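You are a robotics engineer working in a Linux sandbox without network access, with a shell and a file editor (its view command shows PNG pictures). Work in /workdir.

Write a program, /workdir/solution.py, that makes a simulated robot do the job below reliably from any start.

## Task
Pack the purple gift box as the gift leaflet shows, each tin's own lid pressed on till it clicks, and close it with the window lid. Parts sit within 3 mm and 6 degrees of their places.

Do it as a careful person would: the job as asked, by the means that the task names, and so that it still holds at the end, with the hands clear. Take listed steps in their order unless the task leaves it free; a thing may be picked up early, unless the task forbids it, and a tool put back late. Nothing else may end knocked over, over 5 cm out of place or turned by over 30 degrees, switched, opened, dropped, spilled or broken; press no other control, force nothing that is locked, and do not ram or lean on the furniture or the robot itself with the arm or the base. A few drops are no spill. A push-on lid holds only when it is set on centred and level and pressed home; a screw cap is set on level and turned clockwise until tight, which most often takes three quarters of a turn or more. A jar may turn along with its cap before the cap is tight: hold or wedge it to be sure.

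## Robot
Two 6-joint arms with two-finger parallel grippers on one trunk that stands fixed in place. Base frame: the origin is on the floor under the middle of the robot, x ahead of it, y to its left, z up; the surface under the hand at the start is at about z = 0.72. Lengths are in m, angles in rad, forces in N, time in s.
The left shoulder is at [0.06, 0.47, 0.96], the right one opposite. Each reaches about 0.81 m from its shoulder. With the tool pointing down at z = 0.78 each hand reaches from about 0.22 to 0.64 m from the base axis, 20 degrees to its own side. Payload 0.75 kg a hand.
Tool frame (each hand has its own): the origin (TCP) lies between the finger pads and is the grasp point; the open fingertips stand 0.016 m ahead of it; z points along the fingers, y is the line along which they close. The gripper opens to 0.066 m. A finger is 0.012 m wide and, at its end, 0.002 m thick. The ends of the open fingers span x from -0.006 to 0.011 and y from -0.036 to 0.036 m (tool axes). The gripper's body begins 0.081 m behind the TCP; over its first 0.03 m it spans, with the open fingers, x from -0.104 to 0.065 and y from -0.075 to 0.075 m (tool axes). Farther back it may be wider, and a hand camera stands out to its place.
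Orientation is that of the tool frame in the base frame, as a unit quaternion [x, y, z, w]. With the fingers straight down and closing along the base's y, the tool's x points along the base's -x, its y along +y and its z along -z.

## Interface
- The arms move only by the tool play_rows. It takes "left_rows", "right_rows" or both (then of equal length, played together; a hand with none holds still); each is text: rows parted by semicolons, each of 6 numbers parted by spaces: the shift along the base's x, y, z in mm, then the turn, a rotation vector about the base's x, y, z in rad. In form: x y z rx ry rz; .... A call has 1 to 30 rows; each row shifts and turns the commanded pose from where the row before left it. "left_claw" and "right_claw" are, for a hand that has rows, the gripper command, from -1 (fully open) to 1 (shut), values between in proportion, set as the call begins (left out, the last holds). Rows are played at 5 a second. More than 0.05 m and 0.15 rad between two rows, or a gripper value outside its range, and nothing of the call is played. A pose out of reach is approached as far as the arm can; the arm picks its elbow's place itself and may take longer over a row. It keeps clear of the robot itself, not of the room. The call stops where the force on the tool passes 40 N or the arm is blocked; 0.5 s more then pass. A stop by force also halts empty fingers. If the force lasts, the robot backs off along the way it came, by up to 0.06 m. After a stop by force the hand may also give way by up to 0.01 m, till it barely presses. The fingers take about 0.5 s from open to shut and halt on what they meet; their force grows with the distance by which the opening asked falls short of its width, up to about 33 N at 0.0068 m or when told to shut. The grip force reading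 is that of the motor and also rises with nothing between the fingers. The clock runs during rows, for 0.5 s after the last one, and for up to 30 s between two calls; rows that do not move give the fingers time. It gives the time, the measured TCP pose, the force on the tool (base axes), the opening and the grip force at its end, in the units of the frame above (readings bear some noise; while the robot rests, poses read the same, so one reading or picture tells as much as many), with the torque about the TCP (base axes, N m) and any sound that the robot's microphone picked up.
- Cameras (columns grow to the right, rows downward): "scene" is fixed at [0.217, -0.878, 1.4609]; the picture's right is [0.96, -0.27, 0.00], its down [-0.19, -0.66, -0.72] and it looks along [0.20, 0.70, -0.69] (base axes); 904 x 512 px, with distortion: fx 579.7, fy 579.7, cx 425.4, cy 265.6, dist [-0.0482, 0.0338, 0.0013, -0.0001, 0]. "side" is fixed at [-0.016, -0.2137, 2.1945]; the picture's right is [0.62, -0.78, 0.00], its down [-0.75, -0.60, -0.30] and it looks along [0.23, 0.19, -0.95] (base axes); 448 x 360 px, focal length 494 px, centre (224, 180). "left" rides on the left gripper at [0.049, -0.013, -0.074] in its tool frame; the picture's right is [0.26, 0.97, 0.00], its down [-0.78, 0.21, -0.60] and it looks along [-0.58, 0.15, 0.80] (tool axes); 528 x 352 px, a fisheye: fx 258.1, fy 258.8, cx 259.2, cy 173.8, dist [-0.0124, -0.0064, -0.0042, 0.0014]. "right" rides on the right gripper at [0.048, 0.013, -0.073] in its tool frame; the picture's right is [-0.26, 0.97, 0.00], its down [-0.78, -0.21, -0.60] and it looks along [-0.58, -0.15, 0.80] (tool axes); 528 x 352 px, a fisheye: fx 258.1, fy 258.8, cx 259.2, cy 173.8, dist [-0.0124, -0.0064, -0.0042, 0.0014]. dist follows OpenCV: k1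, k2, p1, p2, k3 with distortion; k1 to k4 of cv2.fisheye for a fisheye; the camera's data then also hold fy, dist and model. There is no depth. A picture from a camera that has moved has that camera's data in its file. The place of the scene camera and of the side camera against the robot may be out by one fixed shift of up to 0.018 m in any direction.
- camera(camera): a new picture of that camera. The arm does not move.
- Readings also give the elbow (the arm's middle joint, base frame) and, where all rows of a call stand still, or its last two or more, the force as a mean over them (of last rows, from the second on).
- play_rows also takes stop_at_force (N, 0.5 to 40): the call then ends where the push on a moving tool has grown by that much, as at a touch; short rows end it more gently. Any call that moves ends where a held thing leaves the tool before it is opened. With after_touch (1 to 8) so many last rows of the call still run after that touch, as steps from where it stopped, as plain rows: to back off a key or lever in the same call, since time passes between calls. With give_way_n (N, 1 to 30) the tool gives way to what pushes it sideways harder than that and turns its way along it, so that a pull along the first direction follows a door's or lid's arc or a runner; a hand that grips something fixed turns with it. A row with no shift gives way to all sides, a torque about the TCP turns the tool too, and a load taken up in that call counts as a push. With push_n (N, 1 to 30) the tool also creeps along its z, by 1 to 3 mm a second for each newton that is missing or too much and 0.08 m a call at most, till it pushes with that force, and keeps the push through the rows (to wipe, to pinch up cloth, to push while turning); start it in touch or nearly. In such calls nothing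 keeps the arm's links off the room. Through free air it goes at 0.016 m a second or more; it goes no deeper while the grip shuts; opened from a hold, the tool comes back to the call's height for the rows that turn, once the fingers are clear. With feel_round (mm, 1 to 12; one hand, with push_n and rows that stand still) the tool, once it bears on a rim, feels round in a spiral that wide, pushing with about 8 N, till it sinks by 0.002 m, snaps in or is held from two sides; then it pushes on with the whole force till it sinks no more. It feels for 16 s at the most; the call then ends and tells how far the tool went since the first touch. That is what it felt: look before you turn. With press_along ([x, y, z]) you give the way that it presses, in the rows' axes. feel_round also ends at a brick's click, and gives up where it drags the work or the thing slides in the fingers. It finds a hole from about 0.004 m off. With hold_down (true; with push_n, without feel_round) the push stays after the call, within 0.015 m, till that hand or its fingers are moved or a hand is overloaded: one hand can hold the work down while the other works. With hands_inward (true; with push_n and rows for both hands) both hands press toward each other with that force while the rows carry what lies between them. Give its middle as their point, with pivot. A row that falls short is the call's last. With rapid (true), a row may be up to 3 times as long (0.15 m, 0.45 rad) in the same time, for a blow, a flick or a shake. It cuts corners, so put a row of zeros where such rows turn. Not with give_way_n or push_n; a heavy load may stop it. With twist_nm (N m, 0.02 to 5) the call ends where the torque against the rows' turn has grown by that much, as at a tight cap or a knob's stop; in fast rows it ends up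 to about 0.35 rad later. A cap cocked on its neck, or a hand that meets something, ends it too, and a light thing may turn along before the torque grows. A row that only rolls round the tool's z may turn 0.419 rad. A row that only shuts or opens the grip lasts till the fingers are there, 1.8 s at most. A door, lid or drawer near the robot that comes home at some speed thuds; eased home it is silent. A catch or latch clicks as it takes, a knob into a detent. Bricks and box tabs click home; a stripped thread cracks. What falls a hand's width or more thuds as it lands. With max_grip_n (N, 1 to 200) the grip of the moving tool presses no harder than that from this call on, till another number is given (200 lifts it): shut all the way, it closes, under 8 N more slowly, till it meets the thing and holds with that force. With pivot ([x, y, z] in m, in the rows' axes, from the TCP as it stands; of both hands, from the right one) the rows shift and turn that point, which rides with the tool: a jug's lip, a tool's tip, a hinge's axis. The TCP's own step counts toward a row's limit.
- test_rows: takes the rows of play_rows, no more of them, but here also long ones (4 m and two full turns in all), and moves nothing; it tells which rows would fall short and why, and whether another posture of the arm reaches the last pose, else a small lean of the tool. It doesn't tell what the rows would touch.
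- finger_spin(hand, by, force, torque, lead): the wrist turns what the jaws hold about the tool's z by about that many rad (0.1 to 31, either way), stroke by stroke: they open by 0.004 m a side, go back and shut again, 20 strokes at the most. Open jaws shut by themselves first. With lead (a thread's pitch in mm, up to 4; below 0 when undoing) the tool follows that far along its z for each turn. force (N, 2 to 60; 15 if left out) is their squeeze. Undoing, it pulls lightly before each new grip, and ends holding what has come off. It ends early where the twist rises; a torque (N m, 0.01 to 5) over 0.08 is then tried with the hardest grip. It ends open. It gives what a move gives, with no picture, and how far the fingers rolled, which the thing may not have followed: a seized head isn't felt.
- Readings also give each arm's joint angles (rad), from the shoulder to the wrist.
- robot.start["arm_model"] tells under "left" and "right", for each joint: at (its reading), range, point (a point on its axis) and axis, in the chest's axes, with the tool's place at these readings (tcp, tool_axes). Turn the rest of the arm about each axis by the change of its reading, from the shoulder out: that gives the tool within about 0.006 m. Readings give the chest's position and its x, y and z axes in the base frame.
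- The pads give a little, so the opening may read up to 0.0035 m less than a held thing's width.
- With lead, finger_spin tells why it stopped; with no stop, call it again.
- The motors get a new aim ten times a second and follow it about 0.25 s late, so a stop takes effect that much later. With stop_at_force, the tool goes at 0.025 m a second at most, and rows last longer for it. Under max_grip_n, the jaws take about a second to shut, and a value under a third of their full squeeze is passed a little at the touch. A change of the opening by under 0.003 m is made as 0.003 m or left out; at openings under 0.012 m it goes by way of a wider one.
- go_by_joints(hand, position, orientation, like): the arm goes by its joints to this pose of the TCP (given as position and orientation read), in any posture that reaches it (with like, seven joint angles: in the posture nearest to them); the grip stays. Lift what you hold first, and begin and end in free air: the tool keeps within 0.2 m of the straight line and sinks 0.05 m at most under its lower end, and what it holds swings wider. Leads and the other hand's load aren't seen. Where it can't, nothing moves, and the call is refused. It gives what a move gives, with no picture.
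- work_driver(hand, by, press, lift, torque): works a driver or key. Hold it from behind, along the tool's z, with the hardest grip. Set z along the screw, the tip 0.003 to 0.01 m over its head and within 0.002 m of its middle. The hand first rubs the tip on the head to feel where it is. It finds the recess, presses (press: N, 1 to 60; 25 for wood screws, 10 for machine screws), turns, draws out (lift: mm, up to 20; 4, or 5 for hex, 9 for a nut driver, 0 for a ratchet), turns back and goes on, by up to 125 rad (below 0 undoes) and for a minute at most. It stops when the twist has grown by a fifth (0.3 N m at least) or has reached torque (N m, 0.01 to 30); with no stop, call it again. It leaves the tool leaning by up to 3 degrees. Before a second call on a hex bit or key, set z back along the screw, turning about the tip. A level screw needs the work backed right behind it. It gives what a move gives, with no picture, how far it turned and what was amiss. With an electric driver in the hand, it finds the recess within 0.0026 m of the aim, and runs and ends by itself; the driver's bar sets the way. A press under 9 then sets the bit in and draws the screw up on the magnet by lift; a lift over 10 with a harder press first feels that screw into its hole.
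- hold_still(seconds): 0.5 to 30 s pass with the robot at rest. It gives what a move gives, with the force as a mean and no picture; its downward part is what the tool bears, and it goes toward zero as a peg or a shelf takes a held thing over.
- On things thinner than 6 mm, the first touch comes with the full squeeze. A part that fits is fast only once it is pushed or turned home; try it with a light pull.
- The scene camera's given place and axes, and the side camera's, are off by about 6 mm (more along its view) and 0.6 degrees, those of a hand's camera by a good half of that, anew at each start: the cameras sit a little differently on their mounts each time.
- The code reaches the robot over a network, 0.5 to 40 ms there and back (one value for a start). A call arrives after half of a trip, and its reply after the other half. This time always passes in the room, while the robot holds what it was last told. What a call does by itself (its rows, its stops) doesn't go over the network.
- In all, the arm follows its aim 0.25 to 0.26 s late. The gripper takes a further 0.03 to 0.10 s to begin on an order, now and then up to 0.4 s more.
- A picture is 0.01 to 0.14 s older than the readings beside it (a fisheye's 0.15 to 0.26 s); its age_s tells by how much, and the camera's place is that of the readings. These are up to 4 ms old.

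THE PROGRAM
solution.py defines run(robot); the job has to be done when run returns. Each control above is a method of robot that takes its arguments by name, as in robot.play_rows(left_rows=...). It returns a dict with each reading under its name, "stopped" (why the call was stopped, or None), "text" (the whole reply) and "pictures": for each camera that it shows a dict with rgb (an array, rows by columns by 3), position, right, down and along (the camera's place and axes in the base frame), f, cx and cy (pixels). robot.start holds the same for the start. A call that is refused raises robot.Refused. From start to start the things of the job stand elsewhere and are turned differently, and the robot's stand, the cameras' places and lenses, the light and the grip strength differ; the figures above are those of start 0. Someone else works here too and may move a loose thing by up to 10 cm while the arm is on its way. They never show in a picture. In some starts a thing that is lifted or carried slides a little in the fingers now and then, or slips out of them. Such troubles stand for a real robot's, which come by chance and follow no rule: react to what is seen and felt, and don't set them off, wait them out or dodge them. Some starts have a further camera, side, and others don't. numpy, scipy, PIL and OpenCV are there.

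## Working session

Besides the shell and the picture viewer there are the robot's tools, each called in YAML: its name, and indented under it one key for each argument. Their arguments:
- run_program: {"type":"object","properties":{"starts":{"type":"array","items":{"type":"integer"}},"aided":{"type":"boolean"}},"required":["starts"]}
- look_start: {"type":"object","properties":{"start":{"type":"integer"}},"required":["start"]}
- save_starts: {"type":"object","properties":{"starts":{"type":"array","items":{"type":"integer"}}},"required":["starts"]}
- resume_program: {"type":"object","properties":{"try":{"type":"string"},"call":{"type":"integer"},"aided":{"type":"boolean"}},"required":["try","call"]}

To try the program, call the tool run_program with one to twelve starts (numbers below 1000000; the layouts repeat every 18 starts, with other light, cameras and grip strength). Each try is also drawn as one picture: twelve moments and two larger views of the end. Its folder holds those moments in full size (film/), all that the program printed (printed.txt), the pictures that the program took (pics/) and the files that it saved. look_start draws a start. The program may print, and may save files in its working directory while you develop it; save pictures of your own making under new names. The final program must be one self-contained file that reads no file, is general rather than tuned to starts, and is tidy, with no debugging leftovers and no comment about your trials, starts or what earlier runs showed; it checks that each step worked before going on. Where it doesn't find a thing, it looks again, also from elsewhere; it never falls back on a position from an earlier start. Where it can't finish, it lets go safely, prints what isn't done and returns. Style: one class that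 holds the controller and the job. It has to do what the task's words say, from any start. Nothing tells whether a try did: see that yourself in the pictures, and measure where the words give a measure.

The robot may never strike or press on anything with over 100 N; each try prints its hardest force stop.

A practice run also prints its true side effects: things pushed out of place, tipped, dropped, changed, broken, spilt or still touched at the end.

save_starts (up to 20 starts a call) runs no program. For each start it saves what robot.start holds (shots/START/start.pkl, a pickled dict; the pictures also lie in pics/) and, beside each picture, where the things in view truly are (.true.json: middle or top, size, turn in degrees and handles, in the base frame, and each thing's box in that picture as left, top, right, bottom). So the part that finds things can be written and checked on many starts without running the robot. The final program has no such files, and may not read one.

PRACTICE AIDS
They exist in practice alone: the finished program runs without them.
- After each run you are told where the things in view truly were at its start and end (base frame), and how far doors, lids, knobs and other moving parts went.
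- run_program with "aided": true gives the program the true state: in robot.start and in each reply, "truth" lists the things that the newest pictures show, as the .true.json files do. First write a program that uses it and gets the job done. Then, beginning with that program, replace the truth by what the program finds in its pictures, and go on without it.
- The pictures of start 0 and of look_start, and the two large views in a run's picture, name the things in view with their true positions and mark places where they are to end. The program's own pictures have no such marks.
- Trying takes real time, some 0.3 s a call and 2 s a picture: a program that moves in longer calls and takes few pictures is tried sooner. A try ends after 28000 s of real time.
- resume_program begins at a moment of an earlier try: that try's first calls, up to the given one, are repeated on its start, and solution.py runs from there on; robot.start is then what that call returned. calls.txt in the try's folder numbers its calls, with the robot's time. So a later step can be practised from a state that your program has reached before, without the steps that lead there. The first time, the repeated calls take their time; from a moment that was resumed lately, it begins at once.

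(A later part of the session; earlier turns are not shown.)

```bash
cd /workdir && sed -n 1030,1400p solution.py
```

```text
        spots = plane(np.eye(4), 0.144, 0.144, step)
        best = (0.7, self.cover)
        for yaw in np.arange(0, np.pi, 0.05):
            local = np.abs(spots @ turn([0, 0, yaw]))
            outside = beyond(np.eye(4), COVER, local)
            ribbon, outline = (local[..., 1] < RIBBON) & (outside < 0), np.abs(outside + 0.002) < 0.004
            flanks = (np.abs(local[..., 1] - 0.025) < 0.01) & (outside < 0)
            pattern = np.dstack([outline / outline.sum(), ribbon / ribbon.sum() - flanks / flanks.sum()])
            scores = cv2.matchTemplate(seen, np.float32(pattern), cv2.TM_CCORR)
            row, column = np.unravel_index(scores.argmax(), scores.shape)
            if scores[row, column] > best[0]:
                best = (scores[row, column], flat(*grid[row + len(spots) // 2, column + len(spots) // 2], yaw))
        self.cover = best[1]

    # ---------------------------------------------------------------- measuring the round parts

    @staticmethod
    def visible_edges(view, shape, pose, count=60):
        """Points of a part's edge circles that the camera can see, and their tangents."""
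        eye = apply(inverse(pose), view["pose"][:3, 3])
        around, mouth = ring(count), shape.edges[0][1]
        points, outward = [], []
        for height, radius, side in shape.edges:
            inset = 0 if side else shape.inset * np.clip(1.5 * around @ eye / np.hypot(*eye[:2]) + 0.5, 0, 1)[:, None]
            circle = around * (radius - inset) + height * UP
            at_top = circle + (eye - circle) * (shape.height - height) / (eye[2] - height)
            seen = side * (np.hypot(*at_top.T[:2]) - mouth) >= abs(side) * 0.002
            if side > 0:
                seen &= around @ eye > radius + 0.004
            points.append(circle[seen])
            outward.append(around[seen])
        return np.concatenate(points), np.cross(UP, np.concatenate(outward))

    @staticmethod
    def outline(view, pose, points, tangents):
        """A part's edge points in the base frame, and the way each runs in the picture (as a doubled angle)."""
        world = apply(pose, points)
        along = pixels(view, world + 1e-4 * tangents @ pose[:3, :3].T) - pixels(view, world)
        angles = 2 * np.arctan2(along[:, 0], -along[:, 1])
        return world, np.c_[np.cos(angles), np.sin(angles)]

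    @staticmethod
    def responses(view, edges, points, ways, reach):
        """For each shift of an outline, up to reach pixels: how much of it lies on like edges, and how much in sight."""
        total = np.zeros((2 * reach + 1, 2 * reach + 1, 3), np.float32)
        corners = np.round(pixels(view, points)).astype(int) + BORDER - reach
        corners = np.clip(corners, 0, np.array(edges.shape[1::-1]) - len(total))
        for (u, v), way in zip(corners, ways):
            total += cv2.multiply(edges[v:v + len(total), u:u + len(total)], (*way, 1, 0))
        return np.dstack([total[..., 0] + total[..., 1], total[..., 2]])

    def match_part(self, view, shape, guesses, reach):
        """Slides the edges of each guess (pose, cost) over the picture; gives the best score and pose."""
        edges, best = bordered(view["edges"] * view["free"][..., None]), (-1.0, guesses[0][0])
        for pose, cost in guesses:
            model = self.contours if tilt_of(pose) > TOPPLED else self.visible_edges
            points, ways = self.outline(view, pose, *model(view, shape, pose))
            totals, counts = cv2.split(self.responses(view, edges, points, ways, reach))
            scores = totals / np.maximum(counts, 0.5 * len(points)) - cost
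            row, column = np.unravel_index(scores.argmax(), scores.shape)
            if scores[row, column] > best[0]:
                best = (scores[row, column], self.shifted(view, pose, shape.height, [column - reach, row - reach]))
        return best

    @staticmethod
    def shifted(view, pose, height, shift):
        """The pose moved level so that its point at the given height shows shifted by so many pixels."""
        spots = apply(pose, height * UP) + np.array([[0, 0, 0], [1e-4, 0, 0], [0, 1e-4, 0]])
        uv = pixels(view, spots)
        step = np.linalg.solve((uv[1:] - uv[0]).T / 1e-4, shift)
        return nudged(pose, np.r_[step, np.zeros(4)])

    def fit_part(self, view, shape, pose, prior, belief):
        """Draws a part's pose onto its edges; gives it and the share of its visible edges that fit."""
        for reach in (2.5, 2, 1.5):
            points, tangents = self.visible_edges(view, shape, pose)
            tangents = tangents @ pose[:3, :3].T
            uv, normals, offsets, slopes, free = self.edge_profiles(
                view, view["smooth"], apply(pose, points), tangents, np.cross(tangents, pose[:3, 2]), reach)
            shifts, strength = self.peaks(offsets, np.linalg.norm(slopes, axis=2))
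            good = free & (strength > 9) & (np.abs(shifts) < reach - 0.3)
            if good.sum() < 12:
                return pose, 0.0
            targets = uv + shifts[:, None] * normals
            pose, misses, _ = self.align(view, pose, points[good], targets[good], normals[good], 1.2, prior, belief)
        return pose, (np.abs(misses) < 0.8).sum() / max(free.sum(), 30)

    def stances(self, shape, spot):
        """The ways in which a part may stand at a spot: height of its foot, its tilt, and how unlikely that is."""
        tilts = list(ring(8) * 0.17) + list(ring(12) * 0.32)
        if beyond(self.box, WALL, spot) < 0:
            level = [(INSERT + FLOOR + shape.rise, np.zeros(3), 0.0), (INSERT + shape.rise * 1.4, np.zeros(3), 0.03)]
            return level + [(INSERT + FLOOR / 2 + shape.rise * 1.3, tilt, 0.03) for tilt in tilts]
        off_mat, east, north = -self.ground_at(spot + 0.004 * np.array([[0, 0, 0], [1, 0, 0], [0, 1, 0]]))[:, 0]
        ways = [(TABLE + MAT, np.zeros(3), np.clip(20 * (off_mat - 0.003), 0, 0.2)),
                (TABLE, np.zeros(3), np.clip(20 * (shape.radius - 0.004 - off_mat), 0, 0.2))]
        if -0.006 < off_mat < shape.radius + 0.3 * shape.height:
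            downhill = np.arctan2(north - off_mat, east - off_mat)
            for out in np.clip(off_mat + np.array([-0.004, 0, 0.004]), 0, shape.radius):
                angle = np.arcsin(MAT / (shape.radius + out))
                ways += [(TABLE + shape.radius * np.sin(angle), angle * turn([0, 0, downhill + swing])[:, 1],
                          0.06 * abs(swing)) for swing in (0, -0.4, 0.4, -0.8, 0.8)]
        return ways

    def measure_part(self, view, part):
        """The pose of a part near its last place, and how well it fits; one that went astray lies as it was found."""
        shape, found = part["shape"], part["pose"]
        spot = found[:3, 3]
        for span in (0.02, 0.005):
            ways = [(frame(turn(tilt), [*spot[:2], foot]), cost) for foot, tilt, cost in self.stances(shape, spot)]
            if part["astray"]:
                ways = [(pose, cost) for pose, cost in ways
                        if abs(pose[2, 3] - found[2, 3]) < 0.005 and pose[:3, 2] @ found[:3, 2] > np.cos(0.2)]
                ways.append((frame(found[:3, :3], spot), 0.05))
            scale = view["f"] / np.linalg.norm(view["pose"][:3, 3] - apply(ways[0][0], shape.height * UP))
            score, pose = self.match_part(view, shape, ways, int(span * scale))
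            if np.linalg.norm(pose[:2, 3] - spot[:2]) < 0.004:
                break
            spot = pose[:3, 3]
        if tilt_of(pose) > TOPPLED:
            return pose, score
        lean = 0.05 if tilt_of(pose) > 0.01 else 0.004
        belief = firmness([0.01, 0.01, 0.0007, lean, lean, 0.001], lever=shape.height * pose[:3, 2])
        return self.fit_part(view, shape, pose, pose, belief)[0], score

    def agreement(self, view, points, ways, shifts):
        """For each shift of an outline: how much of it lies on like edges, and how many of its points are in sight."""
        found = sample(view["edges"] * view["free"][..., None], pixels(view, points + shifts[:, None]))
        return (found[..., :2] * ways).sum((1, 2)), found[..., 2].sum(1)

    def clear_edges(self, view, shape, pose):
        """Those of a part's edge points that show clearly in a picture, if there are enough of them."""
        points, tangents = self.visible_edges(view, shape, pose)
        world, ways = self.outline(view, pose, points, tangents)
        clear = (sample(view["edges"], pixels(view, world))[:, :2] * ways).sum(1) > 0.4
        return (points[clear], tangents[clear]) if clear.sum() > 15 else None

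    def measure_held(self, view, earlier, shape, held, stage):
        """A held part's pose in the tool's frame: a slip has to fit better by as much as it is unlikely at this stage."""
        tool, pinch, best = view["tool"], np.array([0, 0, TIP - 0.005]), (-1.0, None, 0)
        aside = range(-stage.aside, stage.aside + 1)
        slides = 0.0007 * np.array(list(product(aside, aside, range(-stage.down, stage.up + 1))))
        costs = np.linalg.norm(slides * [stage.slide_cost, stage.slide_cost, 20], axis=1)
        if stage is LOWERED and shape is not LID:
            shape = shape._replace(edges=[edge for edge in shape.edges if edge[0] > 0.005])
        edges = earlier and self.clear_edges(earlier, shape, earlier["tool"] @ held)
        for swing in np.r_[0, np.outer([0.08, 0.16, 0.25, 0.35, 0.46, 0.58], [-1, 1]).ravel()]:
            pose = tool @ frame(turn([0, swing, 0]), pinch) @ frame(np.eye(3), -pinch) @ held
            points, ways = self.outline(view, pose, *(edges or self.visible_edges(view, shape, pose)))
            totals, counts = self.agreement(view, points, ways, slides)
            scores = totals / np.maximum(counts, 0.5 * len(points)) - costs
            score = scores.max() - 0.2 * abs(swing) - (swing != 0) * stage.swing_cost
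            if score > best[0]:
                best = (score, nudged(pose, np.r_[slides[scores.argmax()], 0, 0, 0]), swing)
        score, pose, swing = best
        spread = [0.001, 0.0007, 0.0007, 0.01, 0.03 if swing else 0.012, 0.01]
        belief = firmness(spread, tool[:3, :3], apply(tool, pinch) - pose[:3, 3])
        return inverse(tool) @ self.fit_part(view, shape, pose, pose, belief)[0], score

    def measure_seated(self, sights, part, seat, rim):
        """From pictures, each with the box's pose in it: by how much another stance fits a part better than
        its seat does, and the likeliest pose (box frame)."""
        shape, angle = part["shape"], np.arcsin(0.45 * rim / part["shape"].radius)
        shifts = plane(np.eye(4), 0.01, 0.01, 0.001).reshape(-1, 3)
        stances = [seat, lifted(seat, rim)] + [frame(turn(angle * axis), seat[:3, 3] + rim / 2 * UP) for axis in ring(12)]
        neighbours = [(other["shape"], other["seat"]) for other in self.packed() if other["pocket"] != part["pocket"]]
        totals, counts = tally = np.zeros((2, len(stances), len(shifts)))
        for view, box in sights:
            view = dict(view, pose=inverse(box) @ view["pose"])
            for index, stance in enumerate(stances):
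                points, ways = self.outline(view, stance, *self.visible_edges(view, shape, stance))
                shown = ~self.hidden(view, points, neighbours) & ((points[:, 2] > seat[2, 3] + rim) | (shape is LID))
                if shown.any():
                    tally[:, index] += self.agreement(view, points[shown], ways[shown], shifts)
        scores = totals / np.maximum(counts, 25 * len(sights))
        seated = scores[0, np.linalg.norm(shifts, axis=1) < 0.0024].max()
        index, shift = np.unravel_index(scores.argmax(), scores.shape)
        misfit = max(scores.max(), 0.36) - seated if counts[0].max() > 25 * len(sights) else 0.0
        return misfit, nudged(stances[index], np.r_[shifts[shift], 0, 0, 0])


    # ---------------------------------------------------------------- finding parts that have gone astray

    def contours(self, view, shape, pose):
        """Points and tangents of all that outlines a part in a picture, however it lies."""
        eye = apply(inverse(pose), view["pose"][:3, 3])
        around, mouth = ring(32), shape.edges[0][1]
        near = around @ eye > shape.radius
        top, foot = around[near | (eye[2] > shape.height)], around[near | (eye[2] < 0)]
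        points = [top * mouth + shape.height * UP, foot * shape.edges[-1][1]]
        tangents = [np.cross(UP, np.r_[top, foot])]
        if near.any():
            angles = np.arctan2(eye[1], eye[0]) + np.array([-1, 1]) * np.arccos(shape.radius / np.hypot(*eye[:2]))
            count = round(5 * shape.height / shape.radius * np.hypot(*eye[:2]) / np.linalg.norm(eye))
            for share in (np.arange(count) + 0.5) / max(count, 1):
                radius = mouth if share > 0.72 else shape.edges[-1][1]
                points.append(np.c_[radius * np.cos(angles), radius * np.sin(angles), [share * shape.height] * 2])
                tangents.append([UP, UP])
        inner = [edge for edge in shape.edges if edge[2] < 0]
        if inner and eye[2] > shape.height:
            for found, more in zip((points, tangents), self.visible_edges(view, shape._replace(edges=inner), pose, 32)):
                found.append(more)
        return np.concatenate(points), np.concatenate(tangents)

    def clues(self, view, part):
        """A picture with the edges that nothing known accounts for, and with where its colour isn't the part's."""
        image, strange = cv2.GaussianBlur(np.float32(view["smooth"]), (0, 0), 0.6), view["free"].copy()
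        rims = [apply(pose, ring(32) * shape.edges[0][1] + shape.height * UP) for shape, pose in self.bodies()]
        rims += [apply(self.box, ring(32) * radius + [x, y, 0]) for x, y, radius in POCKETS]
        cv2.polylines(strange, list(np.int32(np.round(pixels(view, np.array(rims))))), True, 0, 2)
        colours = (image[..., ::2] + 4) / (image[..., 1:2] + 4)
        alien = materials(image)[..., :2].any(2) | ((colours > [1.2, 1.15]).all(2) & (colours[..., 1] > 0.7 * colours[..., 0]))
        if part["shape"] is not TIN:
            alien = np.abs(colours - np.clip(colours, *part["colour"].T)).sum(2) > 0.06 - 0.06 * alien
        if part["shape"] is TUBE:
            alien = cv2.morphologyEx(np.uint8(alien), cv2.MORPH_OPEN, disc(0.036))
        return dict(view, edges=bordered(np.dstack([edge_directions(image, 14) * strange[..., None], view["free"]])),
                    alien=cv2.GaussianBlur(np.float32(alien * view["free"]), (0, 0), 4))

    def likeliest_pose(self, views, shape, middle, span, axes):
        """Score and pose of a part that has one of these axes and its middle within a span of the given one."""
        middles = middle + span * (np.indices((25, 25, 25)).reshape(3, -1).T / 12 - 1)
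        heights = middles[:, 2] - np.where(beyond(self.box, WALL, middles) < 0, INSERT + FLOOR, TABLE)
        doubts = 0.4 * np.mean([sample(view["alien"], pixels(view, middles)) for view in views], axis=0)
        for other, pose in self.bodies():
            x, y, z = apply(inverse(pose), middles).T
            gaps = np.hypot(np.maximum(np.hypot(x, y) - other.radius, 0), z - np.clip(z, -0.02, other.height))
            doubts += gaps < 0.8 * min(shape.radius, shape.height / 2)
        shifts = [pixels(view, middles) - pixels(view, middle) for view in views]
        reach, best = int(np.abs(shifts).max()) + 1, (-np.inf, None)
        for axis in axes:
            pose, tally, count = about_middle(shape, tipped(axis), middle), 0, 0
            for view, shift in zip(views, shifts):
                points, ways = self.outline(view, pose, *self.contours(view, shape, pose))
                tally += sample(self.responses(view, view["edges"], points, ways, reach), shift + reach)
                count += len(points)
            rise = heights - half_height(shape, pose)
            costs = doubts + 0.015 * tilt_of(pose) + 2 * np.maximum(rise - MAT, 0) + (rise < -0.004)
            scores = tally[:, 0] / np.maximum(tally[:, 1], 0.7 * count) - costs
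            if scores.max() > best[0]:
                best = (scores.max(), about_middle(shape, pose[:3, :3], middles[scores.argmax()]))
        return best

    def suspects(self, views, part):
        """The places where the pictures show something like the part, the likeliest first."""
        shape, grid = part["shape"], plane(flat(*MAP[:2], TABLE + 0.02), *MAP[2:])
        strange = self.fuse(views, grid, lambda image: 1 - materials(image)[..., :2].sum(2))[..., 0]
        for other, pose in self.bodies(self.packed()):
            strange *= np.linalg.norm((grid - middle_of(other, pose))[..., :2], axis=2) > other.radius + 0.004
        _, table, furnishings = cv2.split(self.ground_at(grid))
        strange *= (table > 0) & (furnishings < 0) & (beyond(self.cover, COVER, grid) > 0.01)
        strange = cv2.dilate(cv2.blur(strange, (9, 9)), np.ones((21, 21), np.uint8))
        views, found = [self.clues(view, part) for view in views], []
        for seed in grid[::20, ::20][strange[::20, ::20] > 0.4]:
            rays = np.array([view["pose"][:3, 3] - seed for view in views])
            slants = np.hypot(*rays.T[:2]) / rays[:, 2]
            seeing = [views[index] for index in slants.argsort() if slants[index] < 1.1]
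            seeing = [view for view in seeing if sample(view["free"], pixels(view, seed[None]))[0]][:4]
            if len(seeing) > 1:
                score, pose = self.likeliest_pose(seeing, shape, seed + 0.008 * UP, 0.024, directions(0.35, 1.75))
                middle = middle_of(shape, pose)
                found.append((score - 0.4 * np.linalg.norm(middle - part["last"]), len(found), middle))
        places = []
        for score, _, middle in sorted(found, reverse=True):
            if score > 0.15 and all(np.linalg.norm(middle - other) > 0.025 for other in places):
                places.append(middle)
        return places

    def examine(self, part, place):
        """Looks closely at a place; True if the part is there, which then has its pose."""
        shape = part["shape"]
        views = [self.clues(view, part) for view in self.look_about(place, 0.04)]
        rough = self.likeliest_pose(views, shape, place, 0.02, directions(0.22, np.pi))[1]
        score, pose = max((self.likeliest_pose(views, shape, middle_of(shape, rough), 0.008,
                                               directions(0.07, 0.28) @ tipped(end * rough[:3, 2]).T)
                           for end in (1, -1)), key=lambda fit: fit[0])
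        if score > 0.36:
            part["pose"] = pose
        return score > 0.36

    def trace(self, part):
        """Looks for a part that has gone astray: about where it was last, all over the table, and in its seat."""
        seat = self.box @ self.seat_for(part)[0]
        for hand in [None] + sorted(HANDS, key=lambda hand: self.distance(hand, part["last"])):
            views = self.scan(hand) if hand else self.look_about(part["last"], 0.12)
            if any(self.examine(part, place) for place in self.suspects(views, part)[:3]):
                if np.linalg.norm((part["pose"] - seat)[:3, 3]) < 0.006 and tilt_of(part["pose"]) < 0.08:
                    self.sits(part)
                return
        if np.linalg.norm(part["last"][:2] - seat[:2, 3]) > 0.02 or not self.sits(part):
            self.lose(part, part["last"])
            raise RuntimeError("the %s is not to be seen" % part["name"])

    # ---------------------------------------------------------------- planning

    @staticmethod
    def hull(width):
        """Points on the outside of the fingers, and of the camera and the gripper's body (tool axes)."""
        finger = [[x * (0.006 + 0.15 * back), side * (width / 2 + y * (0.002 + 0.5 * back)), TIP - back]
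                  for back in (0, 0.004, 0.008, 0.014, 0.022, 0.034, 0.05)
                  for x in (-1, 0, 1) for y in (0, 1) for side in (-1, 1)]
        body = [[x, y, -0.079] for x in np.linspace(-0.104, 0.066, 7) for y in np.linspace(-0.075, 0.075, 6)]
        camera = [[x, y, -0.066] for x in (0.035, 0.066) for y in (-0.03, 0, 0.03)]
        return np.array(finger), np.array(body + camera)

    def obstacles(self, but=(), walls=True, scenery=True):
        """What stands about, as upright cylinders: x, y, radius, top."""
        rows = [[*middle_of(shape, pose)[:2], shape.radius, middle_of(shape, pose)[2] + half_height(shape, pose)]
                for shape, pose in self.bodies(but)]
        corners = np.array([[-1, -1, 0], [1, -1, 0], [1, 1, 0], [-1, 1, 0]])
        if walls:
            rows += [[x, y, 0.002, z + WALL[2] + 0.0015] for x, y, z in apply(self.box, polygon(corners * WALL, 30))]
        if self.cover is not None and not self.holds_cover():
            rows += [[x, y, 0.01, z] for x, y, z in apply(self.cover, polygon(corners * (np.array(COVER) - 0.008), 10))]
            rows += [[x, y, 0.015, z + 0.022] for x, y, z in apply(self.cover, [[x, 0, 0] for x in (-0.03, 0, 0.03)])]
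        return np.array(rows + (list(self.scenery) if scenery else [])).reshape(-1, 4)

    def hindrance(self, hand, tool, hull, obstacles):
        """How awkward a pose is, by reach and by what the hand comes near; above 1 it won't do."""
        slack = min(self.slack(hand, tool), self.slack(hand, lifted(tool, 0.03)))
        if slack < 0:
            return 9.0 - slack
        fingers, body = (apply(tool, points) for points in hull)
        cost = 0.6 * max(0, 1 - slack / 0.03) ** 2 + max(0, (STAND + 0.01 - body[:, 0].min()) / 0.03) ** 2
        cost += max(0, (TABLE + 0.012 - body[:, 2].min()) / 0.006) ** 2
        distances = np.linalg.norm(obstacles[:, :2] - tool[:2, 3], axis=1) - obstacles[:, 2]
        for points, room, span in ((fingers, 0.004, 0.09), (body, 0.015, 0.18)):
            near = obstacles[(distances < span) & (obstacles[:, 3] > points[:, 2].min() - room)]
            beside = np.linalg.norm(points[:, None, :2] - near[:, :2], axis=2) - near[:, 2]
            gap = np.maximum(beside, points[:, None, 2] - near[:, 3]).min(initial=room)
            cost += 0.8 * (1 - gap / room) ** 2
        return cost

    @staticmethod
    def gape(shape):
        return min(OPEN, 2 * shape.radius + 0.014)

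    @staticmethod
    def grasp_pose(shape, pose, yaw, lean):
        """The tool's pose with its fingertips on a part; the lean counts from the part's axis unless it has toppled."""
        axes, axis = attitude(yaw, lean), pose[:3, 2]
        if tilt_of(pose) > TOPPLED:
            axes, pinch = turn(axes[:, 1] @ axis * np.cross(axis, axes[:, 1])) @ axes, middle_of(shape, pose)
        else:
            axes = tipped(axis) @ axes
            pinch = apply(pose, (shape.tips + 0.005 * np.cos(lean) + 0.0075 * np.sin(abs(lean))) * UP)
        return frame(axes, pinch - (TIP - 0.005) * axes[:, 2])

    @staticmethod
    def short_of(shape, pose, grasp, gap):
        """The tool's pose on its way to a grasp, with a gap between its fingertips and the part."""
        if tilt_of(pose) > TOPPLED:
            return lifted(grasp, half_height(shape, pose) + 0.008 + gap)
        return frame(grasp[:3, :3], grasp[:3, 3] + (shape.height - shape.tips) * pose[:3, 2] + gap * UP)

    def stack(self, part):
        """A part together with the packed one that it goes into or onto."""
        return [part] + [other for other in self.packed() if other["pocket"] == part["pocket"] and other is not part]

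    def seat_for(self, part):
        """Where a part belongs (box frame), and how far it sinks from the rim to get there."""
        for base in self.stack(part)[1:]:
            return lifted(base["seat"], part["shape"].rise), base["shape"].height - part["shape"].rise
        return flat(*POCKETS[part["pocket"], :2], FLOOR), -FLOOR

    def grasps(self, part, pose, leans, width):
        """For each hand and lean, the least awkward way to have the fingers on a part at this pose: cost and yaw."""
        obstacles, hull, found = self.obstacles(self.stack(part)), self.hull(width), {}
        for hand, lean in product(HANDS, leans):
            if self.distance(hand, pose[:3, 3]) > 0.605 + 0.2 * abs(lean):
                continue
```

```bash
cd /workdir && sed -n 1400,1790p solution.py
```

```text
                continue
            options = []
            for swing in np.arange(-13, 14) * (0.2 if lean in LEANS else 0.1):
                yaw = self.bearing(hand, pose[:3, 3]) + swing
                cost = self.hindrance(hand, self.grasp_pose(part["shape"], pose, yaw, lean), hull, obstacles)
                again = sum(abs(wrap(yaw - tried)) < 0.5 for tried in part["tried"])
                askew = abs(pose[:2, 2] @ [np.cos(yaw), np.sin(yaw)])
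                options.append((cost + 0.04 * abs(swing) + 0.1 * again + askew, yaw))
            found[hand, lean] = min(options)
        return found

    @staticmethod
    def plan_leg(taking, leaving, dislike=0.6):
        """Cost, hand, yaw and lean of the best grasp that suits both ends of a way."""
        options = [(9.0, "", 0.0, 0.0)]
        for hand, lean in taking.keys() & leaving.keys():
            (first, yaw), (second, _) = taking[hand, lean], leaving[hand, lean]
            options.append((max(first, second) + 0.3 * min(first, second) + dislike * (abs(lean) + 2 * lean ** 2),
                            hand, yaw, lean))
        return min(options)

    def strain(self, hand, points):
        """A rough cost of working at these places: nothing when near, 1 at the end of the arm's reach."""
        far = np.maximum(self.distance(hand, points) - 0.56, 0) / 0.1
        return np.minimum(far ** 2, 9) + (np.maximum(STAND + 0.09 - np.asarray(points)[..., 0], 0) / 0.04) ** 2

    def free_spots(self, part, hands):
        """Flat and empty places to put a part down, those that suit the hands best first."""
        shape = part["shape"]
        spots = plane(flat(*MAP[:2], TABLE), *MAP[2:4], 0.015).reshape(-1, 3)
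        mat, table, other = self.ground_at(spots).T
        things = self.obstacles([part], scenery=False)
        room = np.linalg.norm(spots[:, None, :2] - things[:, :2], axis=2) - things[:, 2] - shape.radius
        room = (room - 0.5 * (things[:, 3] - TABLE)).min(1)
        good = (np.abs(mat) > shape.radius + 0.007) & (table > shape.radius + 0.012) & (other < -0.1) & (room > 0.006)
        for pose in [self.box] + ([] if self.cover is None else [self.cover]):
            good &= beyond(pose, FLANGE, spots) > 0
        costs = sum(self.strain(hand, spots) for hand in hands) + 10 * np.maximum(0.03 - room, 0)
        costs += 0.5 * np.linalg.norm(spots - self.box[:3, 3], axis=1)
        chosen = []
        for spot in (spots + np.outer(mat > 0, MAT * UP))[good][np.argsort(costs[good])]:
            if len(chosen) < 3 and all(np.linalg.norm(spot - other) > 0.04 for other in chosen):
                chosen.append(spot)
        return [flat(*spot) for spot in chosen]

    def plan_part(self, part):
        """The next leg of a part's way into the box: hand, yaw, lean and, unless it goes straight there, a spot."""
        shape = part["shape"]
        dislike = 1.6 if shape is LID else 0.6
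        source = self.grasps(part, part["pose"], LEANS + FAR_LEANS, self.gape(shape))
        target = self.grasps(part, self.box @ self.seat_for(part)[0], LEANS + FAR_LEANS[:2], 2 * shape.radius + 0.005)
        options = [self.plan_leg(source, target, dislike) + (None,)]
        if options[0][0] > 0.6:
            spots = [spot for hands in (HANDS, HANDS[:1], HANDS[1:]) for spot in self.free_spots(part, hands)]
            stops = [self.grasps(part, spot, LEANS + FAR_LEANS, self.gape(shape)) for spot in spots]
            rests = [self.plan_leg(stop, target, dislike)[0] for stop in stops]
            for spot, stop, rest in zip(spots, stops, rests):
                detour = min(0.4 + 0.5 * self.plan_leg(stop, other)[0] + more for other, more in zip(stops, rests))
                cost, *grasp = self.plan_leg(source, stop)
                options.append((0.4 + 0.5 * cost + min(rest, detour), *grasp, spot))
        best = min(options, key=lambda option: option[0])
        if best[0] > 4:
            raise RuntimeError("the %s is out of reach" % part["name"])
        return best[1:]

    def plan_release(self, hand, part, held, target):
        """Cost and pose of the held part at the target, turned about the vertical as suits the hand best."""
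        obstacles, hull, options = self.obstacles(self.stack(part)), self.hull(2 * part["shape"].radius + 0.005), []
        roll = np.pi / 2 if tilt_of(target) > 1.2 else 0.0
        for spin in np.arange(48) * np.pi / 24:
            pose = about_middle(part["shape"], turn(spin * UP) @ target[:3, :3], middle_of(part["shape"], target))
            tool = pose @ inverse(held)
            cost = self.hindrance(hand, tool, hull, obstacles)
            options.append((cost + 0.04 * abs(abs(self.solve(hand, tool)[0][5]) - roll), pose))
        return min(options, key=lambda option: option[0])

    def plan_righting(self, part):
        """Like plan_part, for a toppled part: the grasp that comes as far from the side of its top as there is room."""
        shape, pose = part["shape"], part["pose"]
        obstacles, hull, options = self.obstacles([part]), self.hull(self.gape(shape)), []
        for hand, swing, lean in product(HANDS, np.arange(24) * np.pi / 12, np.arange(-0.7, 0.81, 0.1)):
            yaw, askew = np.arctan2(pose[1, 2], pose[0, 2]) + swing, abs(np.sin(swing) * np.sin(tilt_of(pose)))
            if askew < 0.2:
                tool = self.grasp_pose(shape, pose, yaw, lean)
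                ahead, _, along = -tool[:3, :3].T @ pose[:3, 2]
                cost = self.hindrance(hand, tool, hull, obstacles)
                options.append((cost + 0.8 * np.arccos(along) + 0.15 * (ahead < 0), cost, hand, yaw, lean, None))
        best = min(options)
        if best[1] > 3:
            raise RuntimeError("the %s has toppled where the fingers can't get at it" % part["name"])
        return best[2:]

    def plan_rest(self, hand):
        """A pose to put the held part down in: upright, or near enough to settle so, or else on its side."""
        part, held = self.load["part"], self.load["held"]
        shape, options = part["shape"], []
        tipping = np.arctan2(2 * shape.radius, shape.height)
        spots = self.free_spots(part, [hand]) + ([] if part["astray"] else [part["pose"]])
        for axes in [np.eye(3)] + [attitude(0, lean) @ held[:3, :3] for lean in np.arange(-0.7, 0.91, 0.1)]:
            tilt = tilt_of(axes)
            for spot in spots if tilt < 0.7 * tipping or abs(tilt - np.pi / 2) < 0.3 else ():
                rest = about_middle(shape, axes, spot[:3, 3] + half_height(shape, axes) * UP)
                dislike = 0.1 * (tilt > 0) + 2 * (tilt / tipping) ** 2 if tilt < tipping else 2 + abs(tilt - np.pi / 2)
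                options.append((self.plan_release(hand, part, held, rest)[0] + dislike, len(options), rest))
        return min(options)[2]

    @staticmethod
    def knot_grasp(flip, lean):
        """The tool's pose on the knot of the bow, in the window lid's frame."""
        axes = attitude(flip, lean)
        return frame(axes, 0.01 * UP - (TIP - 0.006) * axes[:, 2])

    def knot_cost(self, hand, cover, lean):
        """Cost and side of holding the window lid at a pose, leaning along its ribbon."""
        options = []
        for flip in (0, np.pi):
            tool = cover @ self.knot_grasp(flip, lean)
            slack = min(self.slack(hand, tool), self.slack(hand, lifted(tool, 0.04)))
            options.append((min(3, max(0, 1 - slack / 0.015) ** 2 * 0.6) + 3 * (slack < 0), flip))
        return min(options)

    def station_cost(self, box):
        """How hard the rest of the job is with the box at this pose; the step at hand counts most."""
        loose = [part for part in self.parts if part["seat"] is None and part["pose"] is not None]
        sides = [min(HANDS, key=lambda hand: self.distance(hand, part["pose"][:3, 3])) for part in loose]
        pockets = apply(box, POCKETS * [1, 1, 0])
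        strains = {hand: self.strain(hand, pockets) for hand in HANDS}
        cost = 0.0
        for part, side in zip(loose, sides):
            effort = min(strains[hand][part["pocket"]] + 0.8 * (hand != side) for hand in HANDS)
            cost += effort * (1.0 if side == sides[0] else 0.4)
        hand = min(HANDS, key=lambda hand: self.distance(hand, self.cover[:3, 3]))
        closed = box @ flat(0, 0, FLANGE[2] + COVER[2])
        closing = min(self.knot_cost(hand, closed, lean)[0] + 2.5 * lean for lean in KNOT_LEANS)
        return cost + closing * (0.5 if loose else 2.0)

    def way_is_free(self, goal):
        """Whether the box can slide to a pose, past the mats and the parts and short of the table's edge."""
        outline = np.r_[rectangle(*FLANGE[:2], count=8)[0], [[x * FLANGE[0], y * FLANGE[1], 0] for x in (-1, 1) for y in (-1, 1)]]
        things = self.obstacles(self.packed(), walls=False)
        step, margins = difference(goal, self.box), []
        for share in np.linspace(0, 1, 6):
            pose = nudged(self.box, step * share)
            mat, table, _ = self.ground_at(apply(pose, outline)).T
            gap = (beyond(pose, FLANGE, things[:, :3]) - things[:, 2]).min(initial=1)
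            margins.append([-mat.max() - 0.007, table.min() + 0.012, gap - 0.012])
        return (np.array(margins) >= np.minimum(margins[0], 0) - 0.0005).all()

    def plan_station(self):
        """A place to slide the box to, if that makes the rest of the job enough easier."""
        present = self.station_cost(self.box)
        if present < 1.0:
            return None
        options = []
        for x in np.arange(-0.2, 0.061, 0.01):
            for y in np.arange(-0.1, 0.101, 0.01):
                for yaw in (0, -0.12, 0.12, -0.25, 0.25, -0.4, 0.4):
                    goal = nudged(self.box, np.array([x, y, 0, 0, 0, yaw]))
                    if self.ground_at(apply(goal, rectangle(*WALL[:2], count=2)[0]))[:, 0].max() < 0 and self.way_is_free(goal):
                        options.append((self.station_cost(goal) + 0.9 + 3 * np.hypot(x, y) + abs(yaw), len(options), goal))
        cost, _, goal = min(options, default=(present, 0, None))
        return goal if cost < present else None

    def plan_pinch(self, goal):
        """The hand and its pose, in the box's frame, for pinching the wall and sliding the box to the goal."""
        obstacles, hull, options = self.obstacles(walls=False), self.hull(0.018), []
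        ahead = self.obstacles(self.packed(), walls=False)
        for point, outward in zip(*rectangle(0.1053, 0.0803, 0.003, 15)):
            if abs(point[0]) > 0.092 and abs(point[1]) > 0.068:
                continue
            for side in (np.pi / 2, -np.pi / 2):
                for lean in (0, 0.2, 0.4):
                    axes = attitude(np.arctan2(outward[1], outward[0]) + side, lean)
                    pinch = frame(axes, point + 0.007 * np.sin(lean) * UP - TIP * axes[:, 2])
                    lever = np.abs(np.cross(apply(self.box, point) - self.box[:3, 3], goal[:3, 3] - self.box[:3, 3])[2])
                    for hand in HANDS:
                        cost = max(self.hindrance(hand, self.box @ pinch, hull, obstacles),
                                   self.hindrance(hand, goal @ pinch, hull, ahead))
                        options.append((cost + lean + 20 * lever + 0.1 * (hand != self.working), len(options), hand, pinch))
        cost, _, hand, pinch = min(options)
        if cost > 2:
            raise RuntimeError("the box can't be taken hold of")
        return hand, pinch

    # ---------------------------------------------------------------- handling the parts

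    def lose(self, part, spot):
        """Forgets a part's pose, so that it is looked for about the spot."""
        part.update(pose=None, seat=None, last=np.array([*spot[:2], TABLE + 0.02]), astray=True)

    def approach(self, hand, part, yaw, lean):
        """Goes over a part and measures it from close by; True if the planned grasp still suits it."""
        shape, planned = part["shape"], part["pose"]
        self.use(hand)
        self.grip(hand, self.gape(shape), rows=1)
        for _ in range(2):
            self.travel(hand, self.short_of(shape, part["pose"], self.grasp_pose(shape, part["pose"], yaw, lean), 0.02))
            pose, score = self.measure_part(self.look(hand), part)
            if score < 0.28:
                self.lose(part, part["pose"][:3, 3])
                raise RuntimeError("the %s isn't where it was" % part["name"])
            shift, part["pose"] = np.linalg.norm((pose - part["pose"])[:2, 3]), pose
            grasp = self.grasp_pose(shape, pose, yaw, lean)
            if self.slack(hand, grasp) < -0.003 or np.linalg.norm((pose - planned)[:2, 2]) > 0.12:
                return False
            if shift < 0.006:
                break
        cost = self.hindrance(hand, grasp, self.hull(self.gape(shape)), self.obstacles(self.stack(part)))
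        return shift < 0.006 and (cost < 0.8 or np.linalg.norm((pose - planned)[:2, 3]) < 0.006)

    def take(self, hand, part, yaw, lean):
        """Grips a part and lifts it."""
        shape, pose = part["shape"], part["pose"]
        grasp = self.grasp_pose(shape, pose, yaw, lean)
        part["tried"].append(yaw)
        self.move(hand, self.short_of(shape, pose, grasp, 0.004), 0.01)
        self.move(hand, grasp, 0.005, learn=False)
        width = self.grip(hand, 0, shape.grip, 6)
        if not -0.005 < width - 2 * shape.radius < 0.003:
            self.lose(part, pose[:3, 3])
            raise RuntimeError("the fingers missed the %s" % part["name"])
        held = inverse(self.tool(hand)) @ pose
        held = frame(turn(np.cross(held[:3, 2], held[:3, 2] * [1, 0, 1])) @ held[:3, :3], held[:3, 3] * [1, 0, 1])
        self.load = dict(part=part, held=held)
        self.check_load(hand, GRIPPED)
        self.move(hand, lifted(self.tool(hand), 0.02))

    def check_load(self, hand, stage=CARRIED):
        """Measures how the part sits in the fingers, if its top faces the camera; gives the picture."""
        shape, view = self.load["part"]["shape"], self.look(hand)
        if view["opening"] < 2 * shape.radius - 0.008:
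            raise RuntimeError("the %s has slipped out" % self.load["part"]["name"])
        if apply(inverse(self.load["held"]), view["mount"][:3, 3])[2] > shape.height + 0.008:
            held, score = self.measure_held(view, self.load.get("view"), shape, self.load["held"], stage)
            self.load.update(held=held, view=view)
        return view

    def bring(self, hand, target, height):
        """Carries the held part to a height over a target; gives the part's pose at the target."""
        part, held = self.load["part"], self.load["held"]
        cost, pose = self.plan_release(hand, part, held, target)
        if cost > 2.5:
            raise RuntimeError("the %s can't be brought to its place in this grasp" % part["name"])
        self.travel(hand, lifted(pose @ inverse(held), height))
        return pose

    def let_go(self, hand, pose):
        """Opens the fingers a little and draws them back till they are above all that is near."""
        part, self.load = self.load["part"], None
        part.update(pose=pose, astray=False)
        self.grip(hand, 2 * part["shape"].radius + 0.005, rows=4)
        tool = self.tool(hand)
        height = self.skyline(hand, tool, tool) + TIP + 0.025 - tool[2, 3]
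        self.move(hand, self.drawn_in(hand, frame(tool[:3, :3], tool[:3, 3] + height * tool[:3, 2] / tool[2, 2])))

    def set_down(self, hand, spot):
        """Puts the held part on a free spot; if it is let go aslant, it will have to be looked for."""
        part, pose = self.load["part"], self.bring(hand, spot, 0.018)
        self.check_load(hand)
        self.move(hand, lifted(pose @ inverse(self.load["held"]), 0.005), 0.005)
        self.sink(hand, 0.015)
        self.let_go(hand, spot)
        if tilt_of(spot) > 0.01:
            self.lose(part, middle_of(part["shape"], spot))

    def hover(self, hand, seat, height):
        """Holds the part over its seat and measures both it and the box; gives the pose that the part is to have."""
        tallest = max([part["seat"][2, 3] + part["shape"].height for part in self.packed()], default=0)
        level = max(height, tallest + 0.006 - seat[2, 3])
        for _ in range(5):
            pose = self.bring(hand, self.box @ seat, level)
            view = self.check_load(hand)
            box = self.refit_box(view)
            if box is None:
                self.revisit_box(hand)
                continue
            target = frame(pose[:3, :3], (box @ seat)[:3, 3])
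            change, level = difference(lifted(target @ inverse(self.load["held"]), height), view["tool"]), height
            if np.linalg.norm(change[:2]) < 0.008 and change[2] > -0.012 and np.linalg.norm(change[3:]) < 0.1:
                return target
        raise RuntimeError("the %s can't be held steady over its place" % self.load["part"]["name"])

    def insert(self, hand):
        """Lowers the held part into its seat, lets go once it is past the rim, and makes sure that it sits."""
        part = self.load["part"]
        shape, aside = part["shape"], np.zeros(6)
        seat, rim = self.seat_for(part)
        entry = 0.005 if shape is LID else 0.0025
        for attempt in range(3):
            if attempt:
                self.move(hand, lifted(self.tool(hand), 0.015), 0.005)
            target = self.hover(hand, seat, rim + 0.022)
            goal = nudged(target @ inverse(self.load["held"]), aside)
            self.move(hand, lifted(goal, rim + 0.011), 0.004)
            self.move(hand, lifted(goal, rim + 0.003), 0.003, learn=False)
            self.sink(hand, rim + 0.008, lifted(goal, rim - entry - 0.001), shape is LID)
            self.check_load(hand, LOWERED)
            pose = self.tool(hand) @ self.load["held"]
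            tilt = tilt_of(pose)
            depth = rim - (pose - target)[2, 3] - shape.radius * max(0, tilt - 0.03)
            if depth > entry:
                break
            if tilt > 0.2 or (attempt == 2 and shape is LID):
                raise RuntimeError("the %s has caught on the rim" % part["name"])
            if tilt > 0.05:
                aside[:2] += (-0.0012 if shape is LID else 0.0012) * pose[:2, 2] / np.sin(tilt)
        self.let_go(hand, self.box @ seat)
        self.check_seat(hand, part)

    def check_seat(self, hand, part):
        """Looks at the part just let go from two sides."""
        sights = []
        for roll in (0.0, -1.3 * np.sign(self.joints(hand)[5])):
            if roll:
                self.follow(hand, [self.joints(hand) + roll * np.eye(6)[5]], rest=1, **{hand + "_claw": -1.0})
            view = self.look(hand)
            box = self.refit_box(view)
            sights.append((view, self.box if box is None else box))
        if not self.judge_seat(sights, part, 0.06):
            raise RuntimeError("the %s doesn't sit in its place" % part["name"])

    def judge_seat(self, sights, part, tolerance):
        """Counts a part as packed if the pictures show it level and all the way down; else notes how it lies."""
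        seat, rim = self.seat_for(part)
        misfit, pose = self.measure_seated(sights, part, seat, rim)
        if misfit > tolerance:
            part.update(pose=self.box @ pose, seat=None)
            return False
        part["seat"] = seat @ flat(*np.clip((pose - seat)[:2, 3] / 2, -0.0005, 0.0005), 0)
        self.move_box(self.box)
        return True

    def look_into_box(self, spot, distance):
        """Pictures of a spot in the box (box frame) from three sides, each with the box's pose in it."""
        hand = self.nearest_hand(apply(self.box, spot))
        self.use(hand)
        self.grip(hand, OPEN, rows=1)
        sights = []
        for swing in (-1.6, 0.0, 1.6):
            self.travel(hand, self.viewpoint(hand, apply(self.box, spot), distance, swing, (-0.25, -0.1, 0.05, 0.2)))
            view = self.look(hand)
            sights.append((view, self.refit_box(view)))
        sights = [sight for sight in sights if sight[1] is not None]
        if len(sights) < 2:
            raise RuntimeError("the box isn't where it was")
        return sights

    def sits(self, part):
        """Whether a closer look shows the part in its place."""
        return self.judge_seat(self.look_into_box(self.seat_for(part)[0][:3, 3], 0.17), part, 0.08)

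    def press(self, part):
        """Presses a lid home with the shut fingers, till it clicks."""
        top = apply(part["pose"], LID.height * UP)
        obstacles, hull, options = self.obstacles(self.stack(part)), self.hull(0), []
        for hand in HANDS:
            for lean in LEANS:
                axes = attitude(self.bearing(hand, top), lean)
                tool = frame(axes, top - TIP * axes[:, 2] + 0.006 * np.sin(abs(lean)) * UP)
                cost = self.hindrance(hand, tool, hull, obstacles) + abs(lean) + 0.3 * (hand != self.working)
                options.append((cost, len(options), hand, tool))
        cost, _, hand, tool = min(options)
        if cost > 2.5:
            raise RuntimeError("the %s is out of reach" % part["name"])
        self.use(hand)
        self.grip(hand, OPEN, rows=1)
        self.travel(hand, lifted(tool, 0.03))
        if self.refit_box(self.look(hand)) is None:
            raise RuntimeError("the box isn't where it was")
        self.grip(hand, 0)
        clicks = self.clicks
        tool = nudged(tool, np.r_[apply(part["pose"], LID.height * UP) - top, 0, 0, 0])
        self.move(hand, lifted(tool, 0.007), 0.005)
        lead = self.aim[hand] - self.joints(hand)
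        aim, force = self.tool(hand), np.zeros(3)
        while self.clicks == clicks and np.linalg.norm(force) < 35 and aim[2, 3] > tool[2, 3] - 0.05:
            drift = difference(self.tool(hand), tool)
            if force[2] > 18 and drift[2] > 0.0065:
                break
            aim = nudged(aim, np.r_[-0.4 * drift[:2], -np.clip((37 - force[2]) / 5000, 0.001, 0.003), 0, 0, 0])
            self.play(hand, [self.joints_for(hand, aim) + lead])
            force = np.array(self.reading[hand + "_force"])
        self.move(hand, lifted(tool, 0.04), 0.01)
        part["pressed"] = self.clicks > clicks
        if not part["pressed"]:
            part["seat"] = None
            raise RuntimeError("the %s didn't click" % part["name"])

    def station_box(self):
        """Slides the box by its wall to where the arms can do the next steps well."""
        for _ in range(2):
```

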